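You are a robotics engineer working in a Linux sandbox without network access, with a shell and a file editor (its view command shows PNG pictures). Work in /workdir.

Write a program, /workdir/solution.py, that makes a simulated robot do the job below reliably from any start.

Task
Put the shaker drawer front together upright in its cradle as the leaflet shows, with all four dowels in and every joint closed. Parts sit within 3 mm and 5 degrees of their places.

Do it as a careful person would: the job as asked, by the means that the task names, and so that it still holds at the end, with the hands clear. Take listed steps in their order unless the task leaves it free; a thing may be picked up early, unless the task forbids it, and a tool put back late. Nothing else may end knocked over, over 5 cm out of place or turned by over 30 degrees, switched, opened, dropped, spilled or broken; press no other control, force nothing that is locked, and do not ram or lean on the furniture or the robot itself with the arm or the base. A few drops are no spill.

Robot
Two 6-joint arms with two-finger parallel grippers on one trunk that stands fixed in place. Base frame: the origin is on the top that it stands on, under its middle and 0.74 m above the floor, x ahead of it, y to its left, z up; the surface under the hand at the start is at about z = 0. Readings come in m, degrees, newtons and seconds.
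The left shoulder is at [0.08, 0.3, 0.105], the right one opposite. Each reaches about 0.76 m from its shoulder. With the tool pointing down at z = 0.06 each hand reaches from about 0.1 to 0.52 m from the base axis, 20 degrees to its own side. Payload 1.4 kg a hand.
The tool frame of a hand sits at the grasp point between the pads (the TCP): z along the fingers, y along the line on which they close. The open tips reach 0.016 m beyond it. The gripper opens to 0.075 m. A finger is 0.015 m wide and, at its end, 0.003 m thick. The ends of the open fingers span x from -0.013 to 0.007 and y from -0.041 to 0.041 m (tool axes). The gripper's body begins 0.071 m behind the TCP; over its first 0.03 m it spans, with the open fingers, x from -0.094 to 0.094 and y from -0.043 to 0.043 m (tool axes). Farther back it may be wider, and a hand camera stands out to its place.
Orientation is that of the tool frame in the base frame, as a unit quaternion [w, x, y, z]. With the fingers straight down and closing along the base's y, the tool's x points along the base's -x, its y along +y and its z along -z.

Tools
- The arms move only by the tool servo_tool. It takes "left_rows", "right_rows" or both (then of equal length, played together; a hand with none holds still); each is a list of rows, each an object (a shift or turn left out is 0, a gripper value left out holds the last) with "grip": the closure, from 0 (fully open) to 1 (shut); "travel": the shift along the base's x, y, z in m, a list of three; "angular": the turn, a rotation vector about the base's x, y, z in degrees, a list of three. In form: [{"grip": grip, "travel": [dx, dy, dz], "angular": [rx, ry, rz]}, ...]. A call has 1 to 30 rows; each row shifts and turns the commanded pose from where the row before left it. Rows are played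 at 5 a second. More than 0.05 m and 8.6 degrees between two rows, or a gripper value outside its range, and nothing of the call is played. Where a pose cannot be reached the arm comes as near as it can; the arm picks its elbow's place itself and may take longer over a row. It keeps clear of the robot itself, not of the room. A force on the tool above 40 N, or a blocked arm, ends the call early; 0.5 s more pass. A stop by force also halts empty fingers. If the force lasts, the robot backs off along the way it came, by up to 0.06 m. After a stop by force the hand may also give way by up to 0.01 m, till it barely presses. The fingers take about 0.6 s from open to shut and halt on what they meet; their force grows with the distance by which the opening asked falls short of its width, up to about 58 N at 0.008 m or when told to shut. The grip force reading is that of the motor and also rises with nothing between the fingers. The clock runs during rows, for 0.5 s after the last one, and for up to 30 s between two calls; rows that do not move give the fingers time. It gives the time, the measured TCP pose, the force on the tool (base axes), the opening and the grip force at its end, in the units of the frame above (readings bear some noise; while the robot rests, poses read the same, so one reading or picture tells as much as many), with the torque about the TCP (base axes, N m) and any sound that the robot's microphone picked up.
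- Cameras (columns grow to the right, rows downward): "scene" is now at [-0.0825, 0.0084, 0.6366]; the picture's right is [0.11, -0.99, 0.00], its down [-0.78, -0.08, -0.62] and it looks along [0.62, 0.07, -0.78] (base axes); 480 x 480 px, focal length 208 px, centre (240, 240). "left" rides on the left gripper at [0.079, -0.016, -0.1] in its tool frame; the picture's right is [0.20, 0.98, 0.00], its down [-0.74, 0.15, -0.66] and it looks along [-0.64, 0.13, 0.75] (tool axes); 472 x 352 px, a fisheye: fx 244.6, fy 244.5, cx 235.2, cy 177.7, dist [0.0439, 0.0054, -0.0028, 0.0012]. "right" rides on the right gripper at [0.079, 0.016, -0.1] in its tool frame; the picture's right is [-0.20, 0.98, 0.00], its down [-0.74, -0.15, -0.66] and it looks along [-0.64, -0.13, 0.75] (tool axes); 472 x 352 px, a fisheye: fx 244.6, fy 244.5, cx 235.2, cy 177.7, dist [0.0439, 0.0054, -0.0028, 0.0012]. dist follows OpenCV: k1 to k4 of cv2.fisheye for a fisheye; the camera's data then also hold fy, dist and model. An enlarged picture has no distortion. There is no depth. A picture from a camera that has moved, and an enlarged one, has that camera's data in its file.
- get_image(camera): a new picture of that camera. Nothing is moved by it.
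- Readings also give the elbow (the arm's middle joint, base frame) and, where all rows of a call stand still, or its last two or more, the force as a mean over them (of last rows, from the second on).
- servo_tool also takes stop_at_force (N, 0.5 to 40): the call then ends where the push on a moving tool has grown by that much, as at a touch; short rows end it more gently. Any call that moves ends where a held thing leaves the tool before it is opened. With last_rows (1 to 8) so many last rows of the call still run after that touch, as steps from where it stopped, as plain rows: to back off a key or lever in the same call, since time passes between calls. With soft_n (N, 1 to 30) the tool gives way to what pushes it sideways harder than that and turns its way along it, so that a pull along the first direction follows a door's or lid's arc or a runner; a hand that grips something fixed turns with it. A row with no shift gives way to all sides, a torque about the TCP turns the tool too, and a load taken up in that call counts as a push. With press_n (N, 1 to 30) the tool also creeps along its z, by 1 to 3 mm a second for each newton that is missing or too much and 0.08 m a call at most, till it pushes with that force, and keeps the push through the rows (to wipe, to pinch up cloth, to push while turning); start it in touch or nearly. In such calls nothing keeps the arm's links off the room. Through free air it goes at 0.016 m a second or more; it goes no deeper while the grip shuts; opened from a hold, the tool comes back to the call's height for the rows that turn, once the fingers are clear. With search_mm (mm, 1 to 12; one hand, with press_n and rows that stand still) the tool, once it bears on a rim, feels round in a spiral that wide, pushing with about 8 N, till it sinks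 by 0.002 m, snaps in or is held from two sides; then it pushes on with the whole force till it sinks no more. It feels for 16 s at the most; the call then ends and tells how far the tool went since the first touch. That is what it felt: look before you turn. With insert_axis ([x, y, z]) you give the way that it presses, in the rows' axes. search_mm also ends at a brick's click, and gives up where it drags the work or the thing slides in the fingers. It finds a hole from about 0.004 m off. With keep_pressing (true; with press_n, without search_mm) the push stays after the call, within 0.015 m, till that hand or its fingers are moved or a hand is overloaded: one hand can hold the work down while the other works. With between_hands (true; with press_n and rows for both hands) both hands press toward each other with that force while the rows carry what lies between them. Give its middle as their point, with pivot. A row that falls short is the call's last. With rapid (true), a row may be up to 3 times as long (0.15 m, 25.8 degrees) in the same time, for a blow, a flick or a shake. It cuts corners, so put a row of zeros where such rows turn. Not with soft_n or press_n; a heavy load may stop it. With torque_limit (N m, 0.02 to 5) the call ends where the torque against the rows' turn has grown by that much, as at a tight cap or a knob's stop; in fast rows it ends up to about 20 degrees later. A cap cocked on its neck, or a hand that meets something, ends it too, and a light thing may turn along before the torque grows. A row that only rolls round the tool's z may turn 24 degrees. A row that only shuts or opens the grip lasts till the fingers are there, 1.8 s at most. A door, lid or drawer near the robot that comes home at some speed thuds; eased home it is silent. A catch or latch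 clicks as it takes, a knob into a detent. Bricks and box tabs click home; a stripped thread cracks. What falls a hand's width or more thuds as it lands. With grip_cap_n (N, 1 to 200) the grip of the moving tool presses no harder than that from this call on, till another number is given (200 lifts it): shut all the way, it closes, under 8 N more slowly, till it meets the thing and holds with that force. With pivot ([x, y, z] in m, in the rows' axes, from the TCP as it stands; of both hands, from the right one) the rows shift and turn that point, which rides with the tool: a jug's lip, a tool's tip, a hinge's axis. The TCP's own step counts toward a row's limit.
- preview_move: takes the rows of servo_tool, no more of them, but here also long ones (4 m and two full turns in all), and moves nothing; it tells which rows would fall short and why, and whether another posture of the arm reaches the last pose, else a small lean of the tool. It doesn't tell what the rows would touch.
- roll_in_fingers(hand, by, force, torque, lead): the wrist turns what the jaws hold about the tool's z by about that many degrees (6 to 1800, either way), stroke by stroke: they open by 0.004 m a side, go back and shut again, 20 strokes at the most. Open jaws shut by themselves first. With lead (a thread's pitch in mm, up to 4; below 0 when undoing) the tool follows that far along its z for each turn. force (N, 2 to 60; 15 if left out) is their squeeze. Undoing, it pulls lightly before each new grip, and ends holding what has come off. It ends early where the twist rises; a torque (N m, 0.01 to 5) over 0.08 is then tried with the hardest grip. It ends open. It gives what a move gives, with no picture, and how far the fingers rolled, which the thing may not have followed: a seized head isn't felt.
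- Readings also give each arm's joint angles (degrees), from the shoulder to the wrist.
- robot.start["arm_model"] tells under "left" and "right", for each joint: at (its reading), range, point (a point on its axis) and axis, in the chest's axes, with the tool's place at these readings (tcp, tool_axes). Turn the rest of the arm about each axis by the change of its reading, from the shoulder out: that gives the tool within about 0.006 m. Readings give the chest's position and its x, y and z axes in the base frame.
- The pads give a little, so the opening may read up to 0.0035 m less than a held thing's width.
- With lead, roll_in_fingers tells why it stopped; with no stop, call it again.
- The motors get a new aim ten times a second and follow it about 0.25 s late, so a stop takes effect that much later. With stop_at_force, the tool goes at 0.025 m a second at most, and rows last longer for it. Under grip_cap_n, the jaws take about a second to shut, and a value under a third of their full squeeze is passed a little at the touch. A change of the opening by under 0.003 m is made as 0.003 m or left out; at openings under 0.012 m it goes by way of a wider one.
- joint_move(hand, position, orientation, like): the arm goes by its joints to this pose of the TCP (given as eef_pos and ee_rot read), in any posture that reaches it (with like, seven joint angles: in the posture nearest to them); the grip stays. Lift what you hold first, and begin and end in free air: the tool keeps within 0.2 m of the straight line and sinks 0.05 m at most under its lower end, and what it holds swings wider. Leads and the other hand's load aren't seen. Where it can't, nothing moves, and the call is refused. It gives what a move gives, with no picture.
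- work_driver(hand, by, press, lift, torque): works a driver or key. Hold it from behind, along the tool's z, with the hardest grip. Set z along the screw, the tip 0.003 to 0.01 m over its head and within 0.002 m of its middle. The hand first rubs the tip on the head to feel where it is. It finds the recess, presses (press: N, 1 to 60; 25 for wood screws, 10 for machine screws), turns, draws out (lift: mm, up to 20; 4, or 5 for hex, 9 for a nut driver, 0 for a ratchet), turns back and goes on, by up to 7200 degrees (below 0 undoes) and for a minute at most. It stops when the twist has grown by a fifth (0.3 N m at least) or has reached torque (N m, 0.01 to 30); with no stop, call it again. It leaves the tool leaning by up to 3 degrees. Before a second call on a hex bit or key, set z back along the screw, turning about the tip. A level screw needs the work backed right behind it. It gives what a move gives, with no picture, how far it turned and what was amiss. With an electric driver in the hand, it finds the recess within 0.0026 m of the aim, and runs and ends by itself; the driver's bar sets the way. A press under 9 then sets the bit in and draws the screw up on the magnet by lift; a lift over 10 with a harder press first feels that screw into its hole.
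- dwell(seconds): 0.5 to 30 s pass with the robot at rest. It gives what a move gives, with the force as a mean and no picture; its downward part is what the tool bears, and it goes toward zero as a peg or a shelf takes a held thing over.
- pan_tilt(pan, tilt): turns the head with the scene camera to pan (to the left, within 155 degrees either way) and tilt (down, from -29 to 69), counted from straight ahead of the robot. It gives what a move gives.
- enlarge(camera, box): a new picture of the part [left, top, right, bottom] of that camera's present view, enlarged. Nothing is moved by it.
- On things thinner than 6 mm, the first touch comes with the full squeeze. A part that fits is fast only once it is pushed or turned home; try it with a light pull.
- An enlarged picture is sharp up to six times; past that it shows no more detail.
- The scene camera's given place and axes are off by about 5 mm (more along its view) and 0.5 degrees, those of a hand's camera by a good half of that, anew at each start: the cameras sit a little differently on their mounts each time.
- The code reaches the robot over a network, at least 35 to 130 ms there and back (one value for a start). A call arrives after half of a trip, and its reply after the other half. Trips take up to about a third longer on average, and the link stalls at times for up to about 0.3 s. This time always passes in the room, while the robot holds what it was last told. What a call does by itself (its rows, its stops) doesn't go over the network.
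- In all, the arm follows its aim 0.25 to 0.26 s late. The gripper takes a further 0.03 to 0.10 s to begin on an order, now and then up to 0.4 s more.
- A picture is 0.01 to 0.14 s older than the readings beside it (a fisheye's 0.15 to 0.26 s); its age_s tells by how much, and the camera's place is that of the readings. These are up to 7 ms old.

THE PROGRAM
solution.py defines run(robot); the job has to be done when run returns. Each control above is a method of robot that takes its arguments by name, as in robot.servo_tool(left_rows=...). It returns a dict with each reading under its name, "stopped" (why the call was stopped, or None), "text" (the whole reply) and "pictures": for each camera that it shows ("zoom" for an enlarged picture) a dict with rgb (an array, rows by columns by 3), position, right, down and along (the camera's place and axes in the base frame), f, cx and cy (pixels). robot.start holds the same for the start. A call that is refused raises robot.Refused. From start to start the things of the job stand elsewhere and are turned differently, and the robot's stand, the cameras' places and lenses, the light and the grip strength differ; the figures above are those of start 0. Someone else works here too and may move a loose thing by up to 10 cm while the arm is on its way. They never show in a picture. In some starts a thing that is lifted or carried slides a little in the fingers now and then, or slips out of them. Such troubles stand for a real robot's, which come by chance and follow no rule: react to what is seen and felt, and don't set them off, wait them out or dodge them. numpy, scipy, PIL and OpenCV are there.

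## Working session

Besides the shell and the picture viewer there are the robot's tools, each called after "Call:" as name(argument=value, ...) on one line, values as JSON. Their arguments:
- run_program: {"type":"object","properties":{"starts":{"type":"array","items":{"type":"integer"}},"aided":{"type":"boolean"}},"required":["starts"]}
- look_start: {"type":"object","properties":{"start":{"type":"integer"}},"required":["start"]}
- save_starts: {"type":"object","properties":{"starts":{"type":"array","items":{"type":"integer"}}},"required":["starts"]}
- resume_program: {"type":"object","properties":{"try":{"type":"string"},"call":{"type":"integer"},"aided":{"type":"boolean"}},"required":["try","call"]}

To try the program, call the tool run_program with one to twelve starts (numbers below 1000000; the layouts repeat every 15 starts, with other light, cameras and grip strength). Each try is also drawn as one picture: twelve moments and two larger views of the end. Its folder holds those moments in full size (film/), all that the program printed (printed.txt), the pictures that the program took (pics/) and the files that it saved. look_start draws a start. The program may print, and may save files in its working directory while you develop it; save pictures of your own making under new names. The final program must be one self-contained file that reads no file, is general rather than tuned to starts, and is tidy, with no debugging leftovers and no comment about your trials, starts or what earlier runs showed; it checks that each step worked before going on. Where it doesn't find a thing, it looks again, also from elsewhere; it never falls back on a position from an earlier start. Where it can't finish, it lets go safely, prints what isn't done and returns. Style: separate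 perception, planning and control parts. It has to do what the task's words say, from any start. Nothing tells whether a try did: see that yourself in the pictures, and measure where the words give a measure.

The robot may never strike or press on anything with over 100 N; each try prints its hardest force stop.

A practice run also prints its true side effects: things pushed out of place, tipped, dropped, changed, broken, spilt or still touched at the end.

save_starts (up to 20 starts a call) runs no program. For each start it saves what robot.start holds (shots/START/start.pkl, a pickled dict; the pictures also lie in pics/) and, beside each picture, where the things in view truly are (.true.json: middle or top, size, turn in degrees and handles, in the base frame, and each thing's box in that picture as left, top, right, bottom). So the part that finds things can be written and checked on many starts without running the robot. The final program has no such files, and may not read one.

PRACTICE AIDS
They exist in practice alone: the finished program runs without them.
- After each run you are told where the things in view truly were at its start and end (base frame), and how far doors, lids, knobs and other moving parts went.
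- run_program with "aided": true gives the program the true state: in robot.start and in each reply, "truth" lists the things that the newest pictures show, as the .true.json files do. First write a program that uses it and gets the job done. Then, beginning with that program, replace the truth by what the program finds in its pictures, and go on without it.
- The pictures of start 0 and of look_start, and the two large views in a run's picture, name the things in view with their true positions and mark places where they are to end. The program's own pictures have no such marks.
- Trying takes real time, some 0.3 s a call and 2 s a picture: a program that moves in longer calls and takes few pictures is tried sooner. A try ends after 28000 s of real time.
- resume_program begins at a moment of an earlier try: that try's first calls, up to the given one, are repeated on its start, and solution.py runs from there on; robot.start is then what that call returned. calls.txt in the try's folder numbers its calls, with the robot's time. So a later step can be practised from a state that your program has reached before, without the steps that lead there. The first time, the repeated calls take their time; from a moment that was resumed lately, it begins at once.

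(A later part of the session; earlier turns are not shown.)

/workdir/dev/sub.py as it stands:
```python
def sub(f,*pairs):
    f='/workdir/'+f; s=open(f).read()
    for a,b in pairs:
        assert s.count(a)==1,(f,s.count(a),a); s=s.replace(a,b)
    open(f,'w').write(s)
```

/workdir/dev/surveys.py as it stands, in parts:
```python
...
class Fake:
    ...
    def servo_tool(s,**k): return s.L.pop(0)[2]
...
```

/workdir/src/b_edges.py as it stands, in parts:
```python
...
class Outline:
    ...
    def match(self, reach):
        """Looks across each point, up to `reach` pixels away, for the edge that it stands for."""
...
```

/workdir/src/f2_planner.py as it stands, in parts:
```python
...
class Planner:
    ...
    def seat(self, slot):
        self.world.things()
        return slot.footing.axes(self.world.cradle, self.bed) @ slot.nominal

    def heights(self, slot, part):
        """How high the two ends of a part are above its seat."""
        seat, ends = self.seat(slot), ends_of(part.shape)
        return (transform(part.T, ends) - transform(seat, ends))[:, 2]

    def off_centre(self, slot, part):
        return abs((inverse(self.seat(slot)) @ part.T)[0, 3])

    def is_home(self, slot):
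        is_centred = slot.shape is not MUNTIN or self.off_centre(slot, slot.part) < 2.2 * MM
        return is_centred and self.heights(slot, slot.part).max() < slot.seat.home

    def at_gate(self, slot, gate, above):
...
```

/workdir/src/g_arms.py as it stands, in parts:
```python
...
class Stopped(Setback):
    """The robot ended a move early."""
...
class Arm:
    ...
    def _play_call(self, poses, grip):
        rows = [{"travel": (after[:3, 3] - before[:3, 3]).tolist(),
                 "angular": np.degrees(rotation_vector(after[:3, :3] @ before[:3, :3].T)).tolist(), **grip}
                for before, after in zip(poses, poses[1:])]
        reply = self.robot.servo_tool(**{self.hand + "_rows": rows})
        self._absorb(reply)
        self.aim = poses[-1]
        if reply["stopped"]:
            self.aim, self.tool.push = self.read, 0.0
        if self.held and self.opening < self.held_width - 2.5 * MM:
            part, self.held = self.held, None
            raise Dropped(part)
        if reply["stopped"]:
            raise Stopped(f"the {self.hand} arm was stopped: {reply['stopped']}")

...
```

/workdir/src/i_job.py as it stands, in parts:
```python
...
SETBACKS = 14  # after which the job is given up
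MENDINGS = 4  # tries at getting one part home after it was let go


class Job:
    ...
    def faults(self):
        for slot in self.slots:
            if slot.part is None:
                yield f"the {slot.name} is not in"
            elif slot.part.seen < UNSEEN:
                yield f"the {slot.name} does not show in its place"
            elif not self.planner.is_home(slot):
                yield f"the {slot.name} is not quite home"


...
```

```bash
cd /workdir && grep -H "^search\|look around" runs/02[14]_*/printed.txt | cut -c1-200; cd dev; (python surveys.py 0 1 2 3 4 5 6 7 > /tmp/a.txt 2>&1 & python surveys.py 8 9 10 11 12 13 14 > /tmp/b.txt 2>&1; wait); cat /tmp/a.txt /tmp/b.txt | cut -c1-260
```

```text
runs/024_start31/printed.txt:search scene ['leaflet', 'cradle', 'rail', 'rail', 'stile holder', 'panel holder', 'dowel holder'] not found []
runs/024_start32/printed.txt:search scene ['leaflet', 'cradle', 'rail', 'rail', 'stile holder', 'panel holder', 'dowel holder'] not found []
runs/024_start33/printed.txt:search scene ['leaflet', 'cradle', 'rail', 'rail', 'stile holder', 'panel holder', 'dowel holder'] not found []
runs/024_start37/printed.txt:search scene ['leaflet', 'cradle', 'rail', 'rail', 'stile holder', 'panel holder', 'dowel holder'] not found []
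runs/024_start38/printed.txt:search scene ['leaflet', 'cradle', 'rail', 'rail', 'stile holder', 'panel holder', 'dowel holder'] not found []
runs/024_start40/printed.txt:search scene ['leaflet', 'cradle', 'rail', 'rail', 'stile holder', 'panel holder', 'dowel holder'] not found []
0 12s rai -4,-0,0° 0.96 | rai -5,-1,0° 0.93 | sti -5,-1,-0° 0.97 | pan -3,-0,1° 0.93 | dow -3,-1,-0° 0.98 |  MISSING [] [0.58, 0.61, 1.0, 0.79, 0.94, 0.79, 0.71, 0.53, 0.98]
1 11s rai -0,-1,1° 1.00 | rai -6,-1,1° 1.00 | sti -6,2,1° 0.99 | pan 2,1,0° 0.98 | dow 1,-1,1° 0.99 |  MISSING [] [0.6, 0.62, 0.97, 0.88, 0.94, 0.88, 0.72, 0.55, 0.97]
2 12s rai -3,-3,0° 0.99 | rai -4,-4,0° 0.89 | sti -2,-3,-1° 0.96 | pan -4,-5,0° 0.98 | dow -5,-4,-1° 0.99 |  MISSING [] [0.55, 0.61, 0.97, 0.58, 0.9, 0.58, 0.63, 0.51, 0.97]
3 12s rai 3,-3,-0° 0.95 | rai -1,-7,-0° 0.35 |  WRONG rail  ?rail:0.35 sti 4,-5,-1° 0.97 | pan 0,-6,-0° 0.98 | dow -1,-5,-1° 0.98 |  MISSING [] [0.61, 0.69, 0.93, 0.58, 0.65, 0.47, 0.72, 0.57, 1.0]
4 12s rai 1,3,-1° 0.99 | rai -3,3,-0° 0.95 | sti 3,1,-1° 0.97 | pan -3,-0,-1° 0.98 | dow -4,2,-0° 0.99 |  MISSING [] [0.55, 0.62, 1.0, 0.62, 0.93, 0.56, 0.64, 0.47, 0.97]
5 11s rai -5,4,-1° 0.84 | rai 0,3,-1° 0.99 | sti 2,1,-0° 0.99 | pan -5,-0,-1° 0.93 | dow -6,2,-0° 0.95 |  MISSING [] [0.59, 0.6, 0.94, 0.61, 1.0, 0.62, 0.68, 0.54, 0.99]
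6 13s rai -4,4,0° 0.98 | rai 2,3,0° 0.93 | sti -5,6,1° 0.99 | pan 3,6,0° 0.98 | dow 2,3,1° 0.99 |  MISSING [] [0.59, 0.6, 1.0, 0.65, 0.82, 0.57, 0.64, 0.47, 0.99]
7 13s rai 6,2,0° 0.97 | rai 10,2,0° 0.96 | sti 5,4,0° 0.98 | pan 11,3,0° 0.97 | dow 11,2,0° 0.99 |  MISSING [] [0.58, 0.73, 0.97, 0.81, 0.84, 0.81, 0.76, 0.58, 0.99]
8 11s rai -1,2,1° 1.00 | rai 7,0,0° 0.77 | sti -0,5,0° 0.98 | pan 8,5,1° 0.97 | dow 8,2,0° 0.99 |  MISSING [] [0.59, 0.6, 0.99, 0.9, 0.76, 0.62, 0.63, 0.51, 0.96]
9 13s rai 5,1,-0° 0.86 | rai 4,1,-0° 0.98 | sti 4,1,0° 0.93 | pan 7,1,0° 0.91 | dow 6,0,0° 0.99 |  ?panel:0.63  MISSING [] [0.54, 0.6, 0.99, 0.65, 0.98, 0.63, 0.74, 0.57, 0.98]
10 14s rai 4,-2,-0° 0.98 | rai 3,-2,0° 0.96 | sti 5,-2,-0° 0.96 | pan 4,-3,-1° 0.97 | dow 3,-3,0° 0.96 |  MISSING [] [0.56, 0.6, 1.0, 0.71, 0.99, 0.61, 0.69, 0.5, 0.99]
11 12s rai -1,4,1° 0.96 | rai 5,3,0° 0.88 | sti -1,6,0° 0.93 | pan 6,5,0° 0.96 | dow 6,4,1° 0.65 |  ?dowel holder:0.65  MISSING [] [0.55, 0.66, 0.96, 0.82, 0.76, 0.63, 0.64, 0.56, 0.82]
12 11s rai -5,-4,0° 0.97 | rai -5,-4,-1° 0.86 | sti -4,-4,0° 0.98 | pan -5,-5,-0° 0.95 | dow -5,-4,-1° 0.81 |  MISSING [] [0.6, 0.61, 0.89, 0.59, 0.84, 0.56, 0.65, 0.58, 0.99]
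13 12s rai -7,-3,-0° 0.99 | rai -9,-3,-0° 0.99 | sti -6,-4,-1° 0.95 | pan -8,-5,0° 0.98 | dow -9,-4,-1° 0.99 |  MISSING [] [0.58, 0.6, 1.0, 0.6, 0.89, 0.57, 0.73, 0.63, 0.99]
14 11s rai 1,3,0° 0.99 | rai 4,3,-0° 1.00 | sti 1,5,0° 0.97 | pan 5,5,1° 0.96 | dow 5,3,0° 0.98 |  MISSING [] [0.57, 0.65, 1.0, 0.79, 0.89, 0.8, 0.68, 0.52, 0.97]
```

```bash
cd /workdir && python - <<'E'
import glob,re
for f in sorted(glob.glob('runs/0[12]*/printed.txt')):
    L=open(f).read().split('\n')
    for i,l in enumerate(L):
        m=re.match(r'\s+moved (\D+) \[(.*)\]',l)
        if m:
            v=[float(x) for x in m[2].split()]
            if (max(map(abs,v[:3]))>7 or max(map(abs,v[3:]))>4) and 'leaf' not in l: print(f[5:17],i,l)
E
ls runs | head -80 | tr '\n' ' '
```

```text
022_start3/p 0   moved dowel holder [-9.7  1.9 -0.   0.  -0.  -0.4]
022_start7/p 0   moved stile holder [ -1.  -12.   -0.    0.   -0.    0.8]
023_start10/ 0   moved stile holder [-2.   9.1 -0.   0.1 -0.1 -3.7]
023_start14/ 3   moved dowel [-1.9 -1.3 -7.7  1.7 -1.2 -0.4]
023_start14/ 4   moved dowel [-0.6 -0.4 -9.1  0.5 -0.   0. ]
023_start14/ 5   moved dowel [-1.  -1.3 -7.5  0.4 -0.4 -1.1]
023_start14/ 6   moved dowel [-1.1 -1.1 -8.   0.1  0.2 -0.1]
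023_start14/ 8   moved dowel [ 2.   1.3  8.4 -0.4  0.6 -1.2]
023_start14/ 9   moved dowel [ 1.4  1.   8.  -1.4  0.5 -0.8]
023_start14/ 10   moved dowel [ 0.7  0.7  8.3 -0.8  0.7  0.4]
023_start3/p 0   moved dowel holder [-9.5  2.  -0.   0.  -0.  -0.4]
023_start8/p 0   moved rail [-7.8 -3.7  0.   0.   0.  -0.4]
024_start31/ 354   moved stile [-0.2 -0.4  7.3  0.3 -0.4 -1. ]
024_start32/ 356   moved dowel [ 0.1 -0.1 -9.1  0.1 -0.5  0.2]
024_start33/ 203   moved panel [ 3.6 -0.1  8.9 -0.  -1.7 -0.4]
024_start33/ 207   moved panel [-10.4   0.2  -4.7  -0.3  -1.2   0.1]
024_start33/ 268   moved panel [-4.1  0.3 -9.1  0.3  3.8  0.2]
024_start38/ 1   moved rail [ 7.2 -2.1  0.  -0.   0.1 -0.3]
024_start38/ 2   moved rail [-7.7 -3.2  0.  -0.  -0.1 -0.2]
002_start1 003_start1 005_start1 006_start1 007_start1 008_start0 008_start1 008_start2 008_start3 008_start4 008_start5 008_start6 008_start7 009_start10 009_start11 009_start12 009_start13 009_start14 009_start8 009_start9 010_start15 011_start0 012_start0 013_start0 014_start0 015_start0 016_start0 017_start0 018_start0 018_start4 018_start5 018_start6 019_start4 020_start4 021_start17 021_start19 021_start20 021_start24 021_start28 021_start30 022_start0 022_start1 022_start2 022_start3 022_start4 022_start5 022_start6 022_start7 023_start10 023_start11 023_start12 023_start13 023_start14 023_start3 023_start8 023_start9 024_start31 024_start32 024_start33 024_start37 024_start38 024_start40 
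```

```bash
cd /workdir && cat > /tmp/e.py <<'E'
from sub import sub
sub('src/f2_planner.py',('''    def is_home(self, slot):
        is_centred = slot.shape is not MUNTIN or self.off_centre(slot, slot.part) < 2.2 * MM
        return is_centred and self.heights(slot, slot.part).max() < slot.seat.home
''','''    def is_home(self, slot, leeway=0.0):
        is_centred = slot.shape is not MUNTIN or self.off_centre(slot, slot.part) < 2.2 * MM + leeway / 2
        return is_centred and self.heights(slot, slot.part).max() < slot.seat.home + leeway
'''))
sub('src/i_job.py',('''            elif not self.planner.is_home(slot):
                yield''','''            elif not self.planner.is_home(slot, LEEWAY):
                yield'''),('''MENDINGS = 4  # tries at getting one part home after it was let go
''','''MENDINGS = 4  # tries at getting one part home after it was let go
LEEWAY = 1.6 * MM  # by which the task allows a part to be farther from its place than is aimed at
'''))
sub('src/g_arms.py',('''        reply = self.robot.servo_tool(**{self.hand + "_rows": rows})
''','''        try:
            reply = self.robot.servo_tool(**{self.hand + "_rows": rows})
        except self.robot.Refused as refusal:
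            raise Stopped(f"the {self.hand} arm refused a move: {refusal}") from refusal
'''))
E
PYTHONPATH=dev:$PYTHONPATH python /tmp/e.py; cd dev; cat feas6.py; cat ../src/c_search.py; (python feas5.py 0 2 3 5 7 9 11 > /tmp/a.txt 2>&1 & python feas5.py 1 4 6 8 10 12 13 14 > /tmp/b.txt 2>&1; wait); cat /tmp/a.txt /tmp/b.txt
```

```text
import os; os.environ['OMP_NUM_THREADS']='1'; os.environ['OPENBLAS_NUM_THREADS']='1'
import harness as H, sys, time
from i_job import *
from feas3 import put, th
from feas4 import G,nm
for S in sys.argv[1:]:
    job=H.migrate(H.load(f'jobs/{S}.pkl')); w=job.world; w.things(); P=job.planner
    if S==sys.argv[1]:
        ch=job.arms[1].tool.nominal; print(np.degrees(ch.low),np.degrees(ch.high),ch.lengths*1000,ch.tool*1000,ch.base*1000)
    print('L',S,'cradle',w.cradle.T[:2,3]*1000,round(heading(w.cradle.T)/DEG))
    for slot in job.slots[:6]: put(job,slot,next(p for p in w.parts if p.shape is slot.shape and p.slot is None))
    for k in (6,7):
      slot=job.slots[k]; e=2*k-13; mu,st=job.slots[5],job.slots[k-3]
      variants={'muntin first':panel_gates(e,mu,st),'stile first':[Gate([(st,e*149,140)],99,0.6,aside=-e*1.5,tilt=e*7.5),Gate([(mu,e*11,140)],99,0.6,tilt=e*3.0)],'level':[Gate([(mu,e*11,140)],99,0.6)]*2}
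      for name,gates in variants.items():
        way=[P.at_gate(slot,gates[0],0.008),P.at_gate(slot,gates[1],0)]
        for arm in job.arms:
            cam=arm.camera.relative[:3,3]; ob=P.obstacles(arm,(),False); s=''
            for low in (0,0.03,0.045,0.06,0.075,0.09):
                c,fl=reach_costs(arm.chain,cam,ob,PANEL,[shift(z=low)@P.seat(slot)]+way,G)
                if np.isfinite(c).any():
                    b=c.argmin(); q=arm.chain.solve(np.array([shift(z=low)@P.seat(slot)]+way)@fl[b]@G[b].T)
                    s+=f' | {low*1000:.0f}: {c[b]:.1f}{nm(G[b])} m{np.degrees(arm.chain.margin(q).min()):.0f}'
            if s: print('  ',slot.name[:3],name,arm.hand[0],s,flush=True)
      put(job,slot,next(p for p in w.parts if p.shape is slot.shape and p.slot is None))
from b_edges import *
# ======================================================================================
# Perception: searching the table for things whose place is not known
# ======================================================================================

WORK_AREA = np.array([[-0.3, -1.1], [0.95, 1.1]])
TINT_SPREAD = np.array([0.04, 0.05, 0.06], np.float32)


def grid_over(area, spacing):
    xs, ys = (np.arange(low, high, spacing) for low, high in area.T)
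    return np.stack(np.meshgrid(xs, ys, indexing="ij"), -1)


class TableMap:
    """How likely each pixel of a picture is to show each material, and how far the table reaches."""

    def __init__(self, picture, table=None):
        self.picture = picture
        tints = tint_of(cv2.GaussianBlur(picture.rgb.astype(np.float32), (0, 0), 1.0))
        grid = grid_over(WORK_AREA, 0.01)
        grid = np.dstack([grid, np.zeros(grid.shape[:2])])
        samples = self._lookup(tints, grid[(grid[..., 0] > 0.1) & (np.abs(grid[..., 1]) < 0.5)], np.nan)
        tints -= np.median(samples[samples[:, 0] < np.nanpercentile(samples[:, 0], 20) + 0.06], axis=0)
        distances = np.array([np.min([(((tints - tint) / TINT_SPREAD) ** 2).sum(-1) for tint in pair], axis=0)
                              for pair in TINT_TABLE[:ROOM].astype(np.float32)])
        distances[TABLE] *= 0.4
        likelihood = np.exp(-0.5 * (distances - distances.min(0)))
        self.maps = dict(zip(MATERIALS, likelihood ** 2), table=likelihood[TABLE] / likelihood.sum(0))
        self.maps["panel"] = self.maps["paper"] = np.maximum(self.maps["panel"], self.maps["paper"])
        self.table = self._bounds(grid) if table is None else table
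        on_table = self._table_mask()
        for material in ("wood", "brown", "dowel", "panel"):
            self.maps[material] = self.maps[material] * on_table

    def _bounds(self, grid):
        patches, _ = ndimage.label(ndimage.binary_opening(self.at("table", grid) > 0.5, np.ones((3, 3))))
        top = grid[(patches > 0) & (np.bincount(patches.ravel())[patches] > 60)][:, :2]
        return np.percentile(top, (0.5, 99.5), axis=0) + [[-0.01], [0.01]]

    def _table_mask(self):
        columns, rows = np.meshgrid(np.arange(self.picture.width), np.arange(self.picture.height))
        rays, eye = self.picture.rays(np.c_[columns.ravel(), rows.ravel()] + 0.5), self.picture.frame.T[:3, 3]
        hits = eye[:2] + rays[:, :2] * eye[2] / np.maximum(-rays[:, 2:], 1e-6)
        return ((hits > self.table[0]) & (hits < self.table[1])).all(1).reshape(rows.shape)

    def _lookup(self, image, points, outside):
        pixels = self.picture.project(points)
        inside = self.picture.contains(pixels)
        columns, rows = np.moveaxis(np.where(inside[..., None], pixels, 0).astype(int), -1, 0)
        values = image[rows, columns]
        values[~inside] = outside
        return values

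    def at(self, material, points):
        return self._lookup(self.maps[material], points, 0.0)

    def explain(self, shape, T):
        """Takes the pixels of a known thing out of the search."""
        pixels = self.picture.project(transform(T, shape.skin(0.03)))
        outline = cv2.convexHull((pixels - 0.5).round().astype(np.int32))
        for material, likelihood in self.maps.items():
            if material != "table":
                cv2.fillConvexPoly(likelihood, outline, 0.0)

    def merits(self, shape, attitude, places):
        """How well the box around a shape matches the picture at each (x, y, yaw), from 0 to 1."""
        middle, half = (shape.low + shape.high) / 2, (shape.high - shape.low) / 2
        signs, faces, lengths = [], [], []
        for axis, a, b in itertools.product(range(3), SIDES, SIDES):
            count = 1 + int(half[axis] / 0.035)
            for along in (np.arange(count) + 0.5) / count * 2 - 1:
                signs.append(np.roll([along, a, b], axis))
                faces.append(((axis + 1) % 3 + 3 * (a > 0), (axis + 2) % 3 + 3 * (b > 0)))
                lengths.append(half[axis] / count)
        signs, faces = np.array(signs), np.array(faces)
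        yaws = about(2, places[:, 2])
        R = yaws @ attitude[:3, :3]
        centres = yaws @ transform(attitude, middle) + places * [1, 1, 0]
        eye = np.einsum("nji,nj->ni", R, self.picture.frame.T[:3, 3] - centres)
        facing = np.c_[eye < -half, eye > half]
        weights = (facing[:, faces[:, 0]] != facing[:, faces[:, 1]]) * lengths

        def seen(material, points):
            return self.at(material, centres[:, None] + points @ R.transpose(0, 2, 1))

        inner, outer = signs * np.maximum(half - 4 * MM, 0.3 * half), signs * (half + 6 * MM)
        rim = seen(shape.material, inner) * (1 - seen(shape.material, outer)) * (0.4 + 0.6 * seen("table", outer))
        filled = seen(shape.material, inner[::3] * 0.5).mean(1)
        return 0.8 * (rim * weights).sum(1) / weights.sum(1) + 0.2 * filled

    def find(self, shape, attitude, contents, yaws):
        """The best pose on the table, and its merit, for a shape that rests in the given attitude.

        `contents` lists what stands in it, as shapes with their poses in the shape's axes."""
        def merits_of(places):
            own = np.concatenate([self.merits(shape, attitude, chunk)
                                  for chunk in np.array_split(places, len(places) // 4000 + 1)])
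            best = np.argsort(-own)[:3000]
            if contents:
                held = np.mean([self.merits(part, attitude @ at, places[best]) for part, at in contents], axis=0)
                return places[best], np.sqrt(own[best] * held)
            return places[best], own[best]

        size = np.linalg.norm(shape.high - shape.low)
        spacing, turn_step = np.clip(size / 25, 3 * MM, 12 * MM), min(0.025 / size, 15 * DEG)
        grid = grid_over(self.table + [[0.03], [-0.03]], spacing).reshape(-1, 2)
        middle = np.c_[grid, np.full(len(grid), transform(attitude, (shape.low + shape.high) / 2)[2])]
        likely = sum(self.at(material, middle) for material in {shape.material, *(p.material for p, _ in contents)})
        grid = grid[likely > 0.4]
        if not len(grid):
            return attitude, 0.0
        places, merits = merits_of(np.vstack([np.c_[grid, np.full(len(grid), yaw)]
                                              for yaw in np.arange(*yaws, turn_step)]))
        steps = np.array(list(itertools.product((-1, 0, 1), repeat=3))) * (spacing, spacing, turn_step)
        for scale in (0.5, 0.3, 0.15):
            places, merits = merits_of((places[np.argsort(-merits)[:25], None] + scale * steps).reshape(-1, 3))
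        return flat_pose(*places[merits.argmax()]) @ attitude, merits.max()
L0: | l0.3 | l2.0 Pl10 | r1.0 Pr10 | l0.1 | l1.5 | l0.2 | r2.1 1.8(x14 z30 θ-50) Pl20 SLIDE[0. 0.] -8° ok | r2.9 2.6(x14 z42 θ-60) Pr25 | l3.2 Pl20 | r1.3 Pr20 | l1.9 Pl25,r30 16s
L2: | l0.1 | l1.2 Pl10 | r1.0 Pr10 | l0.1 | l1.2 | l0.1 SLIDE[0. 0.] 15° ok- | r1.3 1.1(x-14 z30 θ45) Pl15 | r7.1 →l@[295 -94 273] 1.1(x14 z-42 θ145) Pr20 | l1.8 Pl20 | r1.2 Pr20 | l0.4 Pl30,r25 20s
L3: | r0.2 | r1.0 Pr10 | r1.0 Pr10 | l0.7 | r0.6 | r1.4 | r5.2 →l@[296 -22 343] 2.6(x14 z-42 θ-120) Pr15 | r12.3 →l@[ 195 -105  162] 9.4(x56 z30 θ-60) Pr20 | r1.1 Pr20 | r1.4 Pr20 | r6.0 →l@[300 -51 300] Pr25,r30 21s
L5: | l0.2 | l1.8 Pl10 | r1.0 Pr10 | l0.3 | l1.5 | l0.1 | r2.1 1.8(x14 z30 θ-50) Pl20 SLIDE[0. 0.] -8° ok | r2.6 2.4(x14 z42 θ-55) Pr25 | l2.5 Pl20 | r1.3 Pr20 | l2.0 Pl25,r30 20s
L7: | r0.2 | r1.0 Pr10 | r1.0 Pr10 | l1.0 | r1.5 | r2.2 | r8.3 →l@[205  -7 162] 6.1(x42 z18 θ-65) Pr20 | r16.9 →l@[298 -75 169] 16.4(x42 z42 θ-75) Pr20 | r1.3 Pr25 | r1.5 Pr20 | r7.2 →l@[294 -24 206] 4.6(x100 z-6 θ-125) Pr30,r30 20s
L9: | l0.2 | l1.6 Pl10 | r1.0 Pr10 | l0.0 | l1.5 | l0.1 SLIDE[ 10. -16.] 15° okok | r2.2 1.9(x-14 z42 θ55) Pl20 | r2.9 2.6(x-14 z42 θ60) Pr25 | l3.3 Pl20 | r1.4 Pr20 | l2.3 Pl25,r30 18s
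L11: | l0.2 | l1.7 Pl10 | r1.0 Pr10 | l0.3 | l1.5 | l0.2 SLIDE[10. 16.] -15° okok | r2.2 1.9(x14 z42 θ-55) Pl20 | r2.9 2.6(x14 z42 θ-60) Pr25 | l3.3 Pl20 | r1.3 Pr20 | l2.2 Pl25,r30 19s
L1: | l0.2 | l1.8 Pl10 | r1.0 Pr10 | l0.1 | l1.5 | l0.2 SLIDE[0. 0.] -23° ok- | r2.1 1.9(x14 z30 θ-50) Pl20 | r2.9 2.6(x14 z42 θ-60) Pr25 | r3.9 Pl20 | r1.3 Pr20 | l1.9 Pl25,r30 14s
L4: | l0.3 | l1.5 Pl10 | r1.0 Pr10 | l0.3 | l1.5 | l0.1 | r2.0 1.9(x14 z30 θ-50) Pl20 | r2.7 2.5(x14 z42 θ-55) Pr25 | l2.0 Pl20 | r1.3 Pr20 | l2.4 Pl25,r30 15s
L6: | l0.2 | l1.4 Pl10 | r1.0 Pr10 | l1.6 | l1.6 | l0.2 SLIDE[0. 0.] -15° okok | r2.0 1.9(x14 z42 θ-55) Pl20 | r2.8 2.6(x14 z42 θ-60) Pr25 | l1.8 Pl20 | r1.4 Pr20 | l2.3 Pl25,r30 17s
L8: | l0.2 | l1.6 Pl10 | r1.0 Pr10 | l0.3 | l1.5 | l0.1 SLIDE[-10. -16.] 23° ok- | r2.1 1.9(x-14 z42 θ55) Pl20 | r6.4 6.0(x28 z42 θ55) Pr25 | l2.0 Pl20 | r1.4 Pr20 | l3.1 Pl25,r30 19s
L10: | l0.3 | l1.6 Pl10 | r1.0 Pr10 | l0.0 | l2.9 →r@[228  47 186] | l0.1 SLIDE[0. 0.] -15° ok- | r2.1 1.9(x14 z42 θ-55) Pl20 | r2.9 2.6(x14 z42 θ-60) Pr25 | l2.0 Pl20 | r1.3 Pr20 | l2.4 Pl25,r30 19s
L12: | r1.3 | l1.5 Pl10 | r1.0 Pr10 | l0.4 | l1.7 | l0.2 SLIDE[-19.   0.] 23° okok | r2.0 1.7(x-14 z30 θ50) Pl20 | r4.2 3.0(x-28 z42 θ60) Pr25 | l2.8 Pl20 | r1.3 Pr20 | l2.7 Pl25,r30 20s
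L13: | l0.2 | l1.1 Pl10 | r1.0 Pr10 | l0.0 | l1.2 | l0.1 | r1.4 1.1(x-14 z30 θ45) Pl15 | r3.7 →l@[282 -52 276] 1.0(x-14 z-42 θ145) Pr20 | l1.6 Pl20 | r1.3 Pr20 | l0.4 Pl30,r25 22s
L14: | l0.2 | l1.8 Pl10 | r1.0 Pr10 | l0.3 | l1.5 | l0.1 SLIDE[0. 0.] 23° ok- | r2.1 1.9(x-14 z42 θ55) Pl20 | r6.2 5.9(x28 z42 θ55) Pr25 | l2.4 Pl20 | r1.4 Pr20 | l2.9 Pl25,r30 20s
```

```bash
cd /workdir && ls && wc -l src/*.py && cat solution.py && cat dev/cfg.json && cat build.py && ls runs | tail -12
```

```text
__pycache__
b5
bak
build.py
dev
final.py
mont.py
pics
runs
shots
solution.py
src
start0
view
   339 src/a_geometry.py
   380 src/b_edges.py
   118 src/c_search.py
   347 src/d_world.py
   153 src/e_space.py
   236 src/f2_planner.py
   181 src/f_plans.py
   219 src/g_arms.py
   171 src/h_eyes.py
   515 src/i_job.py
  2659 total
import sys; sys.path[:0]=['/workdir/dev','/workdir/src']
import harness as H
def body(job,fresh,cfg):
    if fresh: job.hands.raise_arms()
    job.work(); job.wind_up()
    print('RESULT',list(job.faults()),'setbacks',job.setbacks,'mendings',[s.mendings for s in job.slots],'tries',[[g.tries for g in s.gates] for s in job.slots])
def run(robot): H.session(robot,body)
{"upto":11,"verbose":1}
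"""Concatenates src/*.py into final.py"""
import re
ORDER='a_geometry b_edges c_search d_world e_space f_plans f2_planner g_arms h_eyes i_job'.split()
parts=[re.sub(r'^from \w+ import \*\n','',open(f'/workdir/src/{n}.py').read()).strip('\n') for n in ORDER]
open('/workdir/final.py','w').write('\n\n\n'.join(parts)+'\n')
023_start12
023_start13
023_start14
023_start3
023_start8
023_start9
024_start31
024_start32
024_start33
024_start37
024_start38
024_start40
```

```bash
cd /workdir && cat src/i_job.py
```

```text
from h_eyes import *
# ======================================================================================
# Control: taking, carrying, pressing and letting go
# ======================================================================================

BERTH = 25 * MM


class Hands:
    """The moves that are the same for every part."""

    def __init__(self, world, arms, eyes, planner):
        self.world, self.arms, self.eyes, self.planner = world, arms, eyes, planner
        self.doubts = set()

    def raise_arms(self):
        for arm in self.arms:
            halfway = (arm.tool.q + PARKED) / 2
            arm.follow([np.r_[arm.tool.q[0], halfway[1:]], PARKED])

    def travel(self, arm, posture):
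        for _ in range(2):
            route = PathFinder(self.planner.space(arm), arm.posture(), posture, BERTH, self.planner.random).find()
            if route:
                return arm.follow([arm.tool.readings_for(q) for q in route[1:]])
            arm.withdraw(20 * MM * UP)
        raise Setback(f"there is no free way for the {arm.hand} arm")

    def park(self, arm):
        postures = PARKED + np.radians([[0, 0, 0, 0, 0, roll] for roll in (0, 45, -45, 90, -90)])
        posture = postures[np.argmax(np.minimum(self.planner.space(arm).clearance(postures), BERTH)) if arm.held else 0]
        if np.abs(arm.posture() - posture).max() > 8 * DEG:
            self.travel(arm, posture)

    def go_near(self, arm, T, ways, room=4 * DEG):
        """Takes the tool to the pose T shifted by the first of these ways for which the arm has room."""
        postures = arm.chain.solve(np.array([eased(arm.chain, pose(None, way) @ T, room) for way in ways]))
        fitness = np.minimum(arm.chain.margin(postures) / (2 * DEG), self.planner.space(arm).clearance(postures) / (8 * MM))
        self.travel(arm, postures[np.argmax(np.minimum(fitness, 1.0))])

    def look_around(self, sought):
        """Searches the table with the cameras of the hands."""
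        for arm, x, y in itertools.product(self.planner.free_arms(), (0.25, 0.5), (-0.18, 0.18)):
            posture = self.planner.lookout(arm, arm.chain.base * [0, 1, 0] + [x, y, 0]) if sought else None
            if posture is not None:
                self.park(self.planner.other(arm))
                self.travel(arm, posture)
                pictures = self.eyes.look(arm).pictures
                sought = self.eyes.search(arm.hand, pictures, [thing for thing in sought if thing in self.world.misplaced()])

    @staticmethod
    def depth_in(arm, part, T, way):
        """How far the tool has to go along a way from T until its fingers are off the part."""
        centres, radii = tool_spheres(0.0, arm.camera.relative[:3, 3])
        backs = np.arange(15, 125, 5) * MM
        gaps = Obstacles([part]).gaps(transform(T, centres) + backs[:, None, None] * way, radii)
        return backs[min(np.argmax(np.r_[gaps > 3 * MM, True]), len(backs) - 1)]

    def make_sure_of(self, thing):
        """Raises a setback the first time that a thing does not show where it is believed to be."""
        if thing.seen < WELL_SEEN and thing.frame not in self.doubts:
            self.doubts.add(thing.frame)
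            raise Setback(f"the {thing.name} does not show where it was")

    def grip(self, arm, part, grasp, way=UP):
        """Closes the fingers on a part, coming in against `way` and looking twice on the way."""
        def target(back=0.0):
            self.world.things()
            return pose(None, back * way) @ part.T @ grasp.T

        loose = part.support if part.support in self.world.holders else part
        depth = self.depth_in(arm, part, target(), way)
        if part.support is not self.planner.other(arm):
            self.park(self.planner.other(arm))
        arm.open_to(grasp.width + 2 * FINGER_ROOM)
        self.go_near(arm, target(), (depth + np.arange(65, 0, -15) * MM)[:, None] * way)
        self.eyes.look(arm, sought=[loose])
        self.make_sure_of(loose)
        if self.planner.space(arm, [part]).clearance(arm.chain.solve(target()[None]))[0] < 5 * MM:
            arm.open_to(grasp.width + FINGER_ROOM)
        with arm.ready_to_withdraw((depth + 15 * MM) * way):
            arm.glide(target(depth + 8 * MM))
            if self.eyes.tell_groove(self.eyes.look(arm, [target()[:3, 3]], from_head=False), part):
                raise Setback(f"the {part.name} has its groove on the other side")
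            self.make_sure_of(loose)
            self.make_sure_of(part)
            arm.glide(target(18 * MM))
            for back in (10, 4, 0):
                arm.steer(target(back * MM), tolerance=0.8 * MM, tries=1 if back else 3)
            arm.shut()
            if not -3.5 * MM < arm.opening - grasp.width < 1.5 * MM:
                part.seen = 0.0
                raise Setback(f"the fingers did not close on the {part.name}")

    def let_go(self, arm, part, way=UP):
        """Opens the fingers, and draws them off the part."""
        arm.open_to(arm.opening + FINGER_ROOM)
        arm.tool.loosen(0.7)
        arm.withdraw((self.depth_in(arm, part, arm.T, way) + 10 * MM) * way)

    def pick(self, arm, part, grasp):
        self.grip(arm, part, grasp)
        arm.take(part)
        arm.withdraw((PICK_LIFT + 4 * MM) * UP)
        self.eyes.look(arm)

    def hand_over(self, giver, costs):
        """Passes the part to the other arm, which takes it with a grasp that is cheap by `costs`."""
        taker, part = self.planner.other(giver), giver.held
        self.park(taker)
        meeting = self.planner.meeting(giver, costs)
        if meeting is None:
            raise Setback(f"there is no way to hand the {part.name} over")
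        posture, grasp = meeting
        self.travel(giver, posture)
        self.eyes.look(giver)
        self.grip(taker, part, grasp, -(part.T @ grasp.T)[:3, 2])
        taker.take(part)
        self.let_go(giver, part, -giver.T[:3, 2])
        self.park(giver)
        self.eyes.look(taker)

    def set_down(self, arm):
        """Lays the part that an arm holds on a free spot of the table."""
        part, T = arm.held, self.planner.resting_place(arm)
        if T is None:
            raise Setback(f"there is no room to lay the {part.name} down")
        self.go_near(arm, T, np.array([50, 30, 15])[:, None] * MM * UP)
        self.eyes.look(arm)
        arm.glide(T, 0.15)
        arm.bear_down([shift(z=-3 * MM) @ T], 2.0)
        part.support = part.frame = None
        arm.open_to(arm.opening + FINGER_ROOM)
        arm.withdraw(50 * MM * UP)

    def slide(self, holder, T):
        """Slides a holder over the table, with one of its parts as a handle."""
        for part in self.world.contents(holder):
            option = self.planner.repick(part, T @ part.frame.relative, [holder, *self.world.contents(holder)])
            if option:
                arm, grasp = option
                self.grip(arm, part, grasp)
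                handle = inverse(arm.T) @ holder.T
                with contextlib.suppress(Stopped):
                    for pace in (0.15, 0.1):
                        arm.glide(T @ inverse(handle), pace)
                at = arm.T @ handle
                holder.frame.move_to(flat_pose(*at[:2, 3], heading(at)))
                self.world.things()
                self.let_go(arm, part)
                self.eyes.look(arm)
                return

    def press(self, part, point, depth, force):
        """Presses a point of a part, which is given in its own axes, down with the shut fingertips."""
        def target(above):
            self.world.things()
            return pose(R, transform(part.T, point) + above * UP - R @ tip)

        option = self.planner.pressing(transform(part.T, point), force)
        if option is None:
            return
        arm, R, tip = option
        self.park(self.planner.other(arm))
        arm.shut()
        self.go_near(arm, target(0.0), np.array([55, 40, 25, 15])[:, None] * MM * UP)
        self.eyes.look(arm)
        with arm.ready_to_withdraw(25 * MM * UP):
            arm.glide(target(14 * MM))
            for aboves in ((10, 6), (3,)):
                self.eyes.look(arm, [transform(part.T, point)])
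                for above in aboves:
                    arm.steer(target(above * MM), tip[None], 0.8 * MM, 3)
            arm.bear_down([target(0.0)], 3.0, 0.1, tip)
            for push in (force, 0.0):
                arm.bear_down([target(-min(depth, 10 * MM))], push, 0.2, tip)
        arm.withdraw(25 * MM * UP)
        self.eyes.look(arm, [transform(part.T, point)], [part])


# ======================================================================================
# Control: fitting a part
# ======================================================================================

HOVER = 3 * MM  # over a mouth, while the part is aimed
ENTERED = -1.5 * MM
ASTRAY = 4.5 * MM  # a tip that is this far from a mouth has gone down beside it
HOPS = 10


class Fitting:
    """Puts the part that an arm holds into its slot."""

    def __init__(self, job, arm, slot):
        self.world, self.eyes, self.planner, self.hands = job.world, job.eyes, job.planner, job.hands
        self.arm, self.slot, self.part = arm, slot, arm.held

    def tool_at(self, T):
        return T @ inverse(self.part.frame.relative)

    def over_seat(self, height):
        return self.tool_at(shift(z=height) @ self.planner.seat(self.slot))

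    def height(self):
        return self.planner.heights(self.slot, self.part).max()

    def tips(self, gate):
        """The points of the part that go into the mouths of a gate."""
        return transform(inverse(gate.offset(0.0) @ self.slot.nominal), gate.points)

    def offsets(self, gate):
        """How far the tips are from the mouths, in the cradle's axes."""
        goal, tips = self.planner.at_gate(self.slot, gate, 0.0), self.tips(gate)
        return (transform(self.part.T, tips) - transform(goal, tips)) @ self.world.cradle.T[:3, :3]

    def above(self, gate):
        return self.offsets(gate)[:, 2].max()

    def miss(self, gate, aside=0.0):
        return np.linalg.norm((self.offsets(gate) - aside)[:, :2], axis=1).max()

    def look(self, gate):
        self.eyes.look(self.arm, gate.mouths(self.world.cradle))

    def steer(self, gate, above, aside, tries):
        T = pose(None, self.world.cradle.T[:3, :3] @ aside) @ self.planner.at_gate(self.slot, gate, above)
        self.arm.steer(self.tool_at(T), transform(self.part.frame.relative, self.tips(gate)), gate.play / 3, tries)

    def rise(self, gate, height, pace):
        """Raises the tips by this much, or lowers them, with no change of aim."""
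        now, then = (self.planner.at_gate(self.slot, gate, self.above(gate) + more) for more in (0.0, height))
        self.arm.glide(then @ inverse(now) @ self.arm.T, pace)

    def approach(self):
        arm, slot, gate, held = self.arm, self.slot, self.slot.gates[0], self.part.frame.relative
        over = self.tool_at(self.planner.at_gate(slot, gate, slot.clear))
        self.hands.go_near(arm, over, np.array([40, 25, 15, 8])[:, None] * MM * UP, 0.0)
        self.eyes.look(arm, [gate.mouths(self.world.cradle).mean(0)])
        has_slid = np.linalg.norm(step_between(held, self.part.frame.relative)[:3]) > 5 * MM
        if has_slid and np.isinf(self.planner.place_costs(arm, slot, [arm.grasp(GRASPS[slot.shape])])[0][0]):
            raise Setback(f"the {slot.name} has slid too far in the fingers")

    def enter(self):
        """Gets the part through its gates. Where it comes down on a rim, it is lifted and aimed a little aside."""
        slot = self.slot
        with self.arm.ready_to_withdraw((slot.clear + 25 * MM) * UP):
            self.arm.glide(self.tool_at(self.planner.at_gate(slot, slot.gates[0], slot.clear + 10 * MM)))
            self.look(slot.gates[0])
            for hops in itertools.count():
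                gate = next((gate for gate in slot.gates if self.above(gate) > ENTERED or self.miss(gate) > ASTRAY), None)
                if gate is None:
                    return
                if hops == HOPS:
                    raise Setback(f"the {slot.name} does not go in")
                turned, radius = gate.tries * 137.5 * DEG, 0.45 * gate.play * math.sqrt(max(gate.tries - 1, 0) % 12)
                self.hop(gate, radius * np.array([0.6 * math.cos(turned), math.sin(turned), 0]))
                gate.tries += 1

    def hop(self, gate, aside):
        """Lifts the tips off the rim, aims them from just over the mouths and sinks them."""
        arm = self.arm
        if self.offsets(gate)[:, 2].min() < HOVER + 2 * MM or arm.is_blocked():
            goal = max(self.offsets(gate)[:, 2].min(), 0.0) + HOVER + 6 * MM
            arm.bear_down([arm.T], 0.0)
            for _ in range(3):
                if goal - self.offsets(gate)[:, 2].min() > 3 * MM:
                    self.rise(gate, goal - self.offsets(gate)[:, 2].min(), 0.15)
        for above in np.arange(self.above(gate) - (gate.pivot == math.inf) * 4 * MM, HOVER + 1 * MM, -4 * MM):
            self.steer(gate, above, aside, 1)
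        for _ in range(3):
            self.steer(gate, HOVER, aside, 5)
            self.look(gate)
            if self.miss(gate, aside) < gate.play / 2 or arm.is_blocked():
                break
        for _ in range(2):
            is_on_course = self.miss(gate, aside) < gate.play + 1.2 * MM or self.above(gate) < 0
            if is_on_course and self.above(gate) > 1 * MM - gate.depth and not arm.is_blocked():
                self.rise(gate, -gate.depth - self.above(gate), 0.05)
        if len(self.slot.gates) > 1 or self.above(gate) > ENTERED - 2 * MM:
            self.look(gate)

    def lowest(self):
        """How near to its seat the hand can bring the part without meeting anything."""
        heights = np.arange(0, max(STOPPING_SHORT) + 1 * MM, 3 * MM)
        spheres = tool_spheres(self.arm.opening + FINGER_ROOM, self.arm.camera.relative[:3, 3])
        space = Space(self.arm.chain, spheres, self.planner.obstacles(self.arm))
        is_free = space.clearance(self.arm.chain.solve(np.array([self.over_seat(h) for h in heights]))) > 0
        return heights[np.argmax(np.r_[is_free[:-1], True])]

    def lower(self):
        """Lowers a part that has a long way to go in its grooves. Tells whether the hand can go all the way."""
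        lowest = self.lowest() if self.height() > 30 * MM else 0.0
        for _ in range(6):
            height = self.height()
            if height > max(lowest + 6 * MM, 30 * MM):
                stations = np.linspace(height, max(height - 22 * MM, lowest), 4)[1:]
                self.arm.bear_down([self.over_seat(h) for h in stations], 1.0, 0.12)
                self.look(self.slot.footing)
        return lowest < 6 * MM

    def drive_home(self):
        """Pushes harder and harder until the part is seated, and rocks it where it hangs on the lip of a groove."""
        arm, slot, before = self.arm, self.slot, math.inf
        for force in slot.seat.pushes:
            arm.bear_down([self.over_seat(0.0)], force)
            self.look(slot.footing)
            if self.height() > 4 * MM and slot.shape in (PANEL, RAIL):
                feet = transform(self.part.frame.relative, ends_of(slot.shape)) - arm.T[2, :3] * slot.shape.high[2]
                arm.rock(self.over_seat(0.0), feet, (1.0 + 0.25 * force) * self.world.cradle.T[:3, 1])
                self.look(slot.footing)
            if self.height() < slot.seat.home or before - 0.5 * MM < self.height() < 6 * MM:
                break
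            before = self.height()
        arm.bear_down([self.over_seat(self.planner.heights(slot, self.part).mean())], 1.0)
        if slot.shape is MUNTIN:
            self.centre()

    def centre(self):
        """Slides the part along its groove to the middle."""
        for _ in range(3):
            self.look(self.slot.footing)
            if self.planner.off_centre(self.slot, self.part) < 0.9 * MM:
                return
            self.arm.bear_down([self.arm.T], 0.0)
            self.arm.steer(self.over_seat(2 * MM), self.part.frame.relative[None, :3, 3], 0.6 * MM, 4)

    def finish(self):
        """Seats the part as far as the hand can, lets go of it and measures how it sits."""
        slot, part, cradle = self.slot, self.part, self.world.cradle
        with self.arm.ready_to_withdraw(25 * MM * UP):
            is_lowered = self.lower()
            if is_lowered:
                self.drive_home()
        slot.part = part
        part.sit_in(cradle, slot.nominal)
        self.hands.let_go(self.arm, part)
        if not is_lowered:
            part.frame.move_to(slot.nominal)
        self.eyes.look(self.arm, slot.footing.mouths(cradle), [part])


# ======================================================================================
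# Control: the job
# ======================================================================================

SETBACKS = 14  # after which the job is given up
MENDINGS = 4  # tries at getting one part home after it was let go
LEEWAY = 1.6 * MM  # by which the task allows a part to be farther from its place than is aimed at


class Job:
    """Looks at the work, does the next thing that it needs, and looks again."""

    def __init__(self, robot):
        self.world, self.slots = World(), assembly_steps()
        self.arms = [Arm(robot, hand) for hand in HANDS]
        self.eyes = Eyes(robot, self.world, self.arms)
        self.planner = Planner(self.world, self.arms, self.slots[0])
        self.hands = Hands(self.world, self.arms, self.eyes, self.planner)
        self.origin, self.hunted, self.setbacks = None, set(), 0

    def carrier(self):
        return next((arm for arm in self.arms if arm.held), None)

    def next_slot(self):
        return next((slot for slot in self.slots if slot.part is None), None)

    def work(self):
        while self.setbacks < SETBACKS:
            try:
                self.take_stock()
                if not self.advance():
                    return
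                self.planner.whim = 0.0
            except Setback as setback:
                print(f"Setback: {setback}.")
                self.setbacks += 1
                self.planner.whim += 0.7
                if isinstance(setback, Dropped):
                    self.account_for(setback.part)

    def take_stock(self):
        """Clears the view and finds out where everything is."""
        for arm in sorted(self.arms, key=lambda arm: arm.held is not None):
            self.hands.park(arm)
        self.eyes.survey()
        lost = [thing for thing in self.world.misplaced() if thing is not self.world.leaflet
                and (thing.frame is None or thing.seen < UNSEEN and thing.frame not in self.hunted)]
        self.hunted.update(thing.frame for thing in lost)
        self.hands.look_around(lost)
        for slot in self.slots:
            if slot.part and slot.part.support is not self.world.cradle:
                slot.part = None
        for thing in lost:
            if thing.frame is None:
                raise Setback(f"a {thing.name} is not to be found")

    def account_for(self, part):
        """A part that slips where it was taken or over its seat falls in there. Else it has to be searched for."""
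        slot, (frame, support) = self.next_slot(), self.origin
        at, origin = part.frame.predict()[:3, 3], frame.predict()[:3, 3]
        if slot.shape is part.shape and np.linalg.norm((at - self.planner.seat(slot)[:3, 3]) * [1, 1, 0.1]) < 15 * MM:
            slot.part = part
            part.sit_in(self.world.cradle, slot.nominal)
            part.frame.move_to(slot.nominal)
        elif support in [None] + self.world.holders and np.linalg.norm((at - origin) * [1, 1, 0.3]) < 20 * MM:
            part.frame, part.support = frame, support
            frame.move_to(frame.relative)
        else:
            part.frame = part.support = None
        part.seen = 0.0

    def advance(self):
        """Mends one of the last parts or else fits the next one. Tells whether there was anything left to do."""
        slot = self.next_slot()
        for earlier in self.slots[:self.slots.index(slot) if slot else None][-2:]:
            if earlier.mendings < MENDINGS and not self.planner.is_home(earlier):
                self.mend(earlier)
                return True
        if slot:
            self.fit(slot)
        return slot is not None

    def fit(self, slot):
        print(f"Fitting the {slot.name}.")
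        if self.carrier() and self.carrier().held.shape is not slot.shape:
            return self.hands.set_down(self.carrier())
        prospects = self.planner.prospects(slot)
        if self.carrier() is None:
            self.fetch(slot, prospects)
        arm = self.pass_on(slot, prospects)
        fitting = Fitting(self, arm, slot)
        fitting.approach()
        fitting.enter()
        fitting.finish()
        if slot is self.slots[-1]:
            self.press(slot)

    def fetch(self, slot, prospects):
        if slot.shape is PANEL:
            self.bring_panels_near(slot, prospects)
        option = self.planner.pick(slot, prospects)
        if option is None:
            raise Setback(f"there is no part within reach for the {slot.name}")
        _, arm, part, grasp = option
        self.origin = part.frame, part.support
        self.hands.pick(arm, part, grasp)

    def bring_panels_near(self, slot, prospects):
        holder = self.world.holders[1]
        later = [other for other in self.slots if other.shape is PANEL and other.part is None and other is not slot]
        if len(self.world.contents(holder)) == 1 + len(later):
            T = self.planner.better_place(holder, [prospects] + [self.planner.prospects(other) for other in later])
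            if T is not None:
                self.hands.slide(holder, T)

    def pass_on(self, slot, prospects):
        """Hands the part over until it is held in a way that is good for placing. Returns the arm that holds it."""
        for _ in range(4):
            arm = self.carrier()
            costs, flips = self.planner.place_costs(arm, slot, [arm.grasp(GRASPS[slot.shape])])
            if costs[0] < prospects[arm][1] + 1.5:
                arm.held.frame.redefine(inverse(flips[0]))
                return arm
            self.hands.hand_over(arm, self.planner.onward(prospects[self.planner.other(arm)], GRASPS[slot.shape]))
        raise Setback(f"neither arm can place the {slot.name}")

    def mend(self, slot):
        """Presses a part that is not home, or takes hold of it again and seats it anew."""
        print(f"The {slot.name} is not home yet.")
        slot.mendings += 1
        part, needs_hold = slot.part, slot.shape is MUNTIN or (slot.mendings == 3 and slot.shape is not DOWEL)
        option = needs_hold and not self.carrier() and self.planner.repick(part, self.planner.seat(slot))
        if not option:
            return self.press(slot)
        arm, grasp = option
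        self.hands.grip(arm, part, grasp)
        self.origin, slot.part = (part.frame, part.support), None
        arm.take(part)
        Fitting(self, arm, slot).finish()

    def press(self, slot):
        """Presses on the top of a part, first where it stands highest."""
        part = slot.part
        points = np.array([(x, 0.0, slot.shape.high[2] * slot.nominal[2, 2]) for x in slot.seat.points])
        for point in points[np.argsort(-transform(part.frame.predict(), points)[:, 2])]:
            height = (transform(part.frame.predict(), point) - transform(self.planner.seat(slot), point))[2]
            self.hands.press(part, point, max(height, 0.0) + DOWEL_ROOM, slot.seat.press + 2 * max(slot.mendings - 1, 0))

    def wind_up(self):
        """Lays down what is still held and clears the hands."""
        for arm in self.arms:
            for _ in range(3):
                with contextlib.suppress(Setback):
                    if arm.held:
                        self.hands.set_down(arm)
                    self.hands.park(arm)

    def faults(self):
        for slot in self.slots:
            if slot.part is None:
                yield f"the {slot.name} is not in"
            elif slot.part.seen < UNSEEN:
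                yield f"the {slot.name} does not show in its place"
            elif not self.planner.is_home(slot, LEEWAY):
                yield f"the {slot.name} is not quite home"


def run(robot):
    job = Job(robot)
    job.hands.raise_arms()
    job.work()
    job.wind_up()
    faults = list(job.faults())
    print("Not done: " + "; ".join(faults) + "." if faults else "The drawer front is together.")
```

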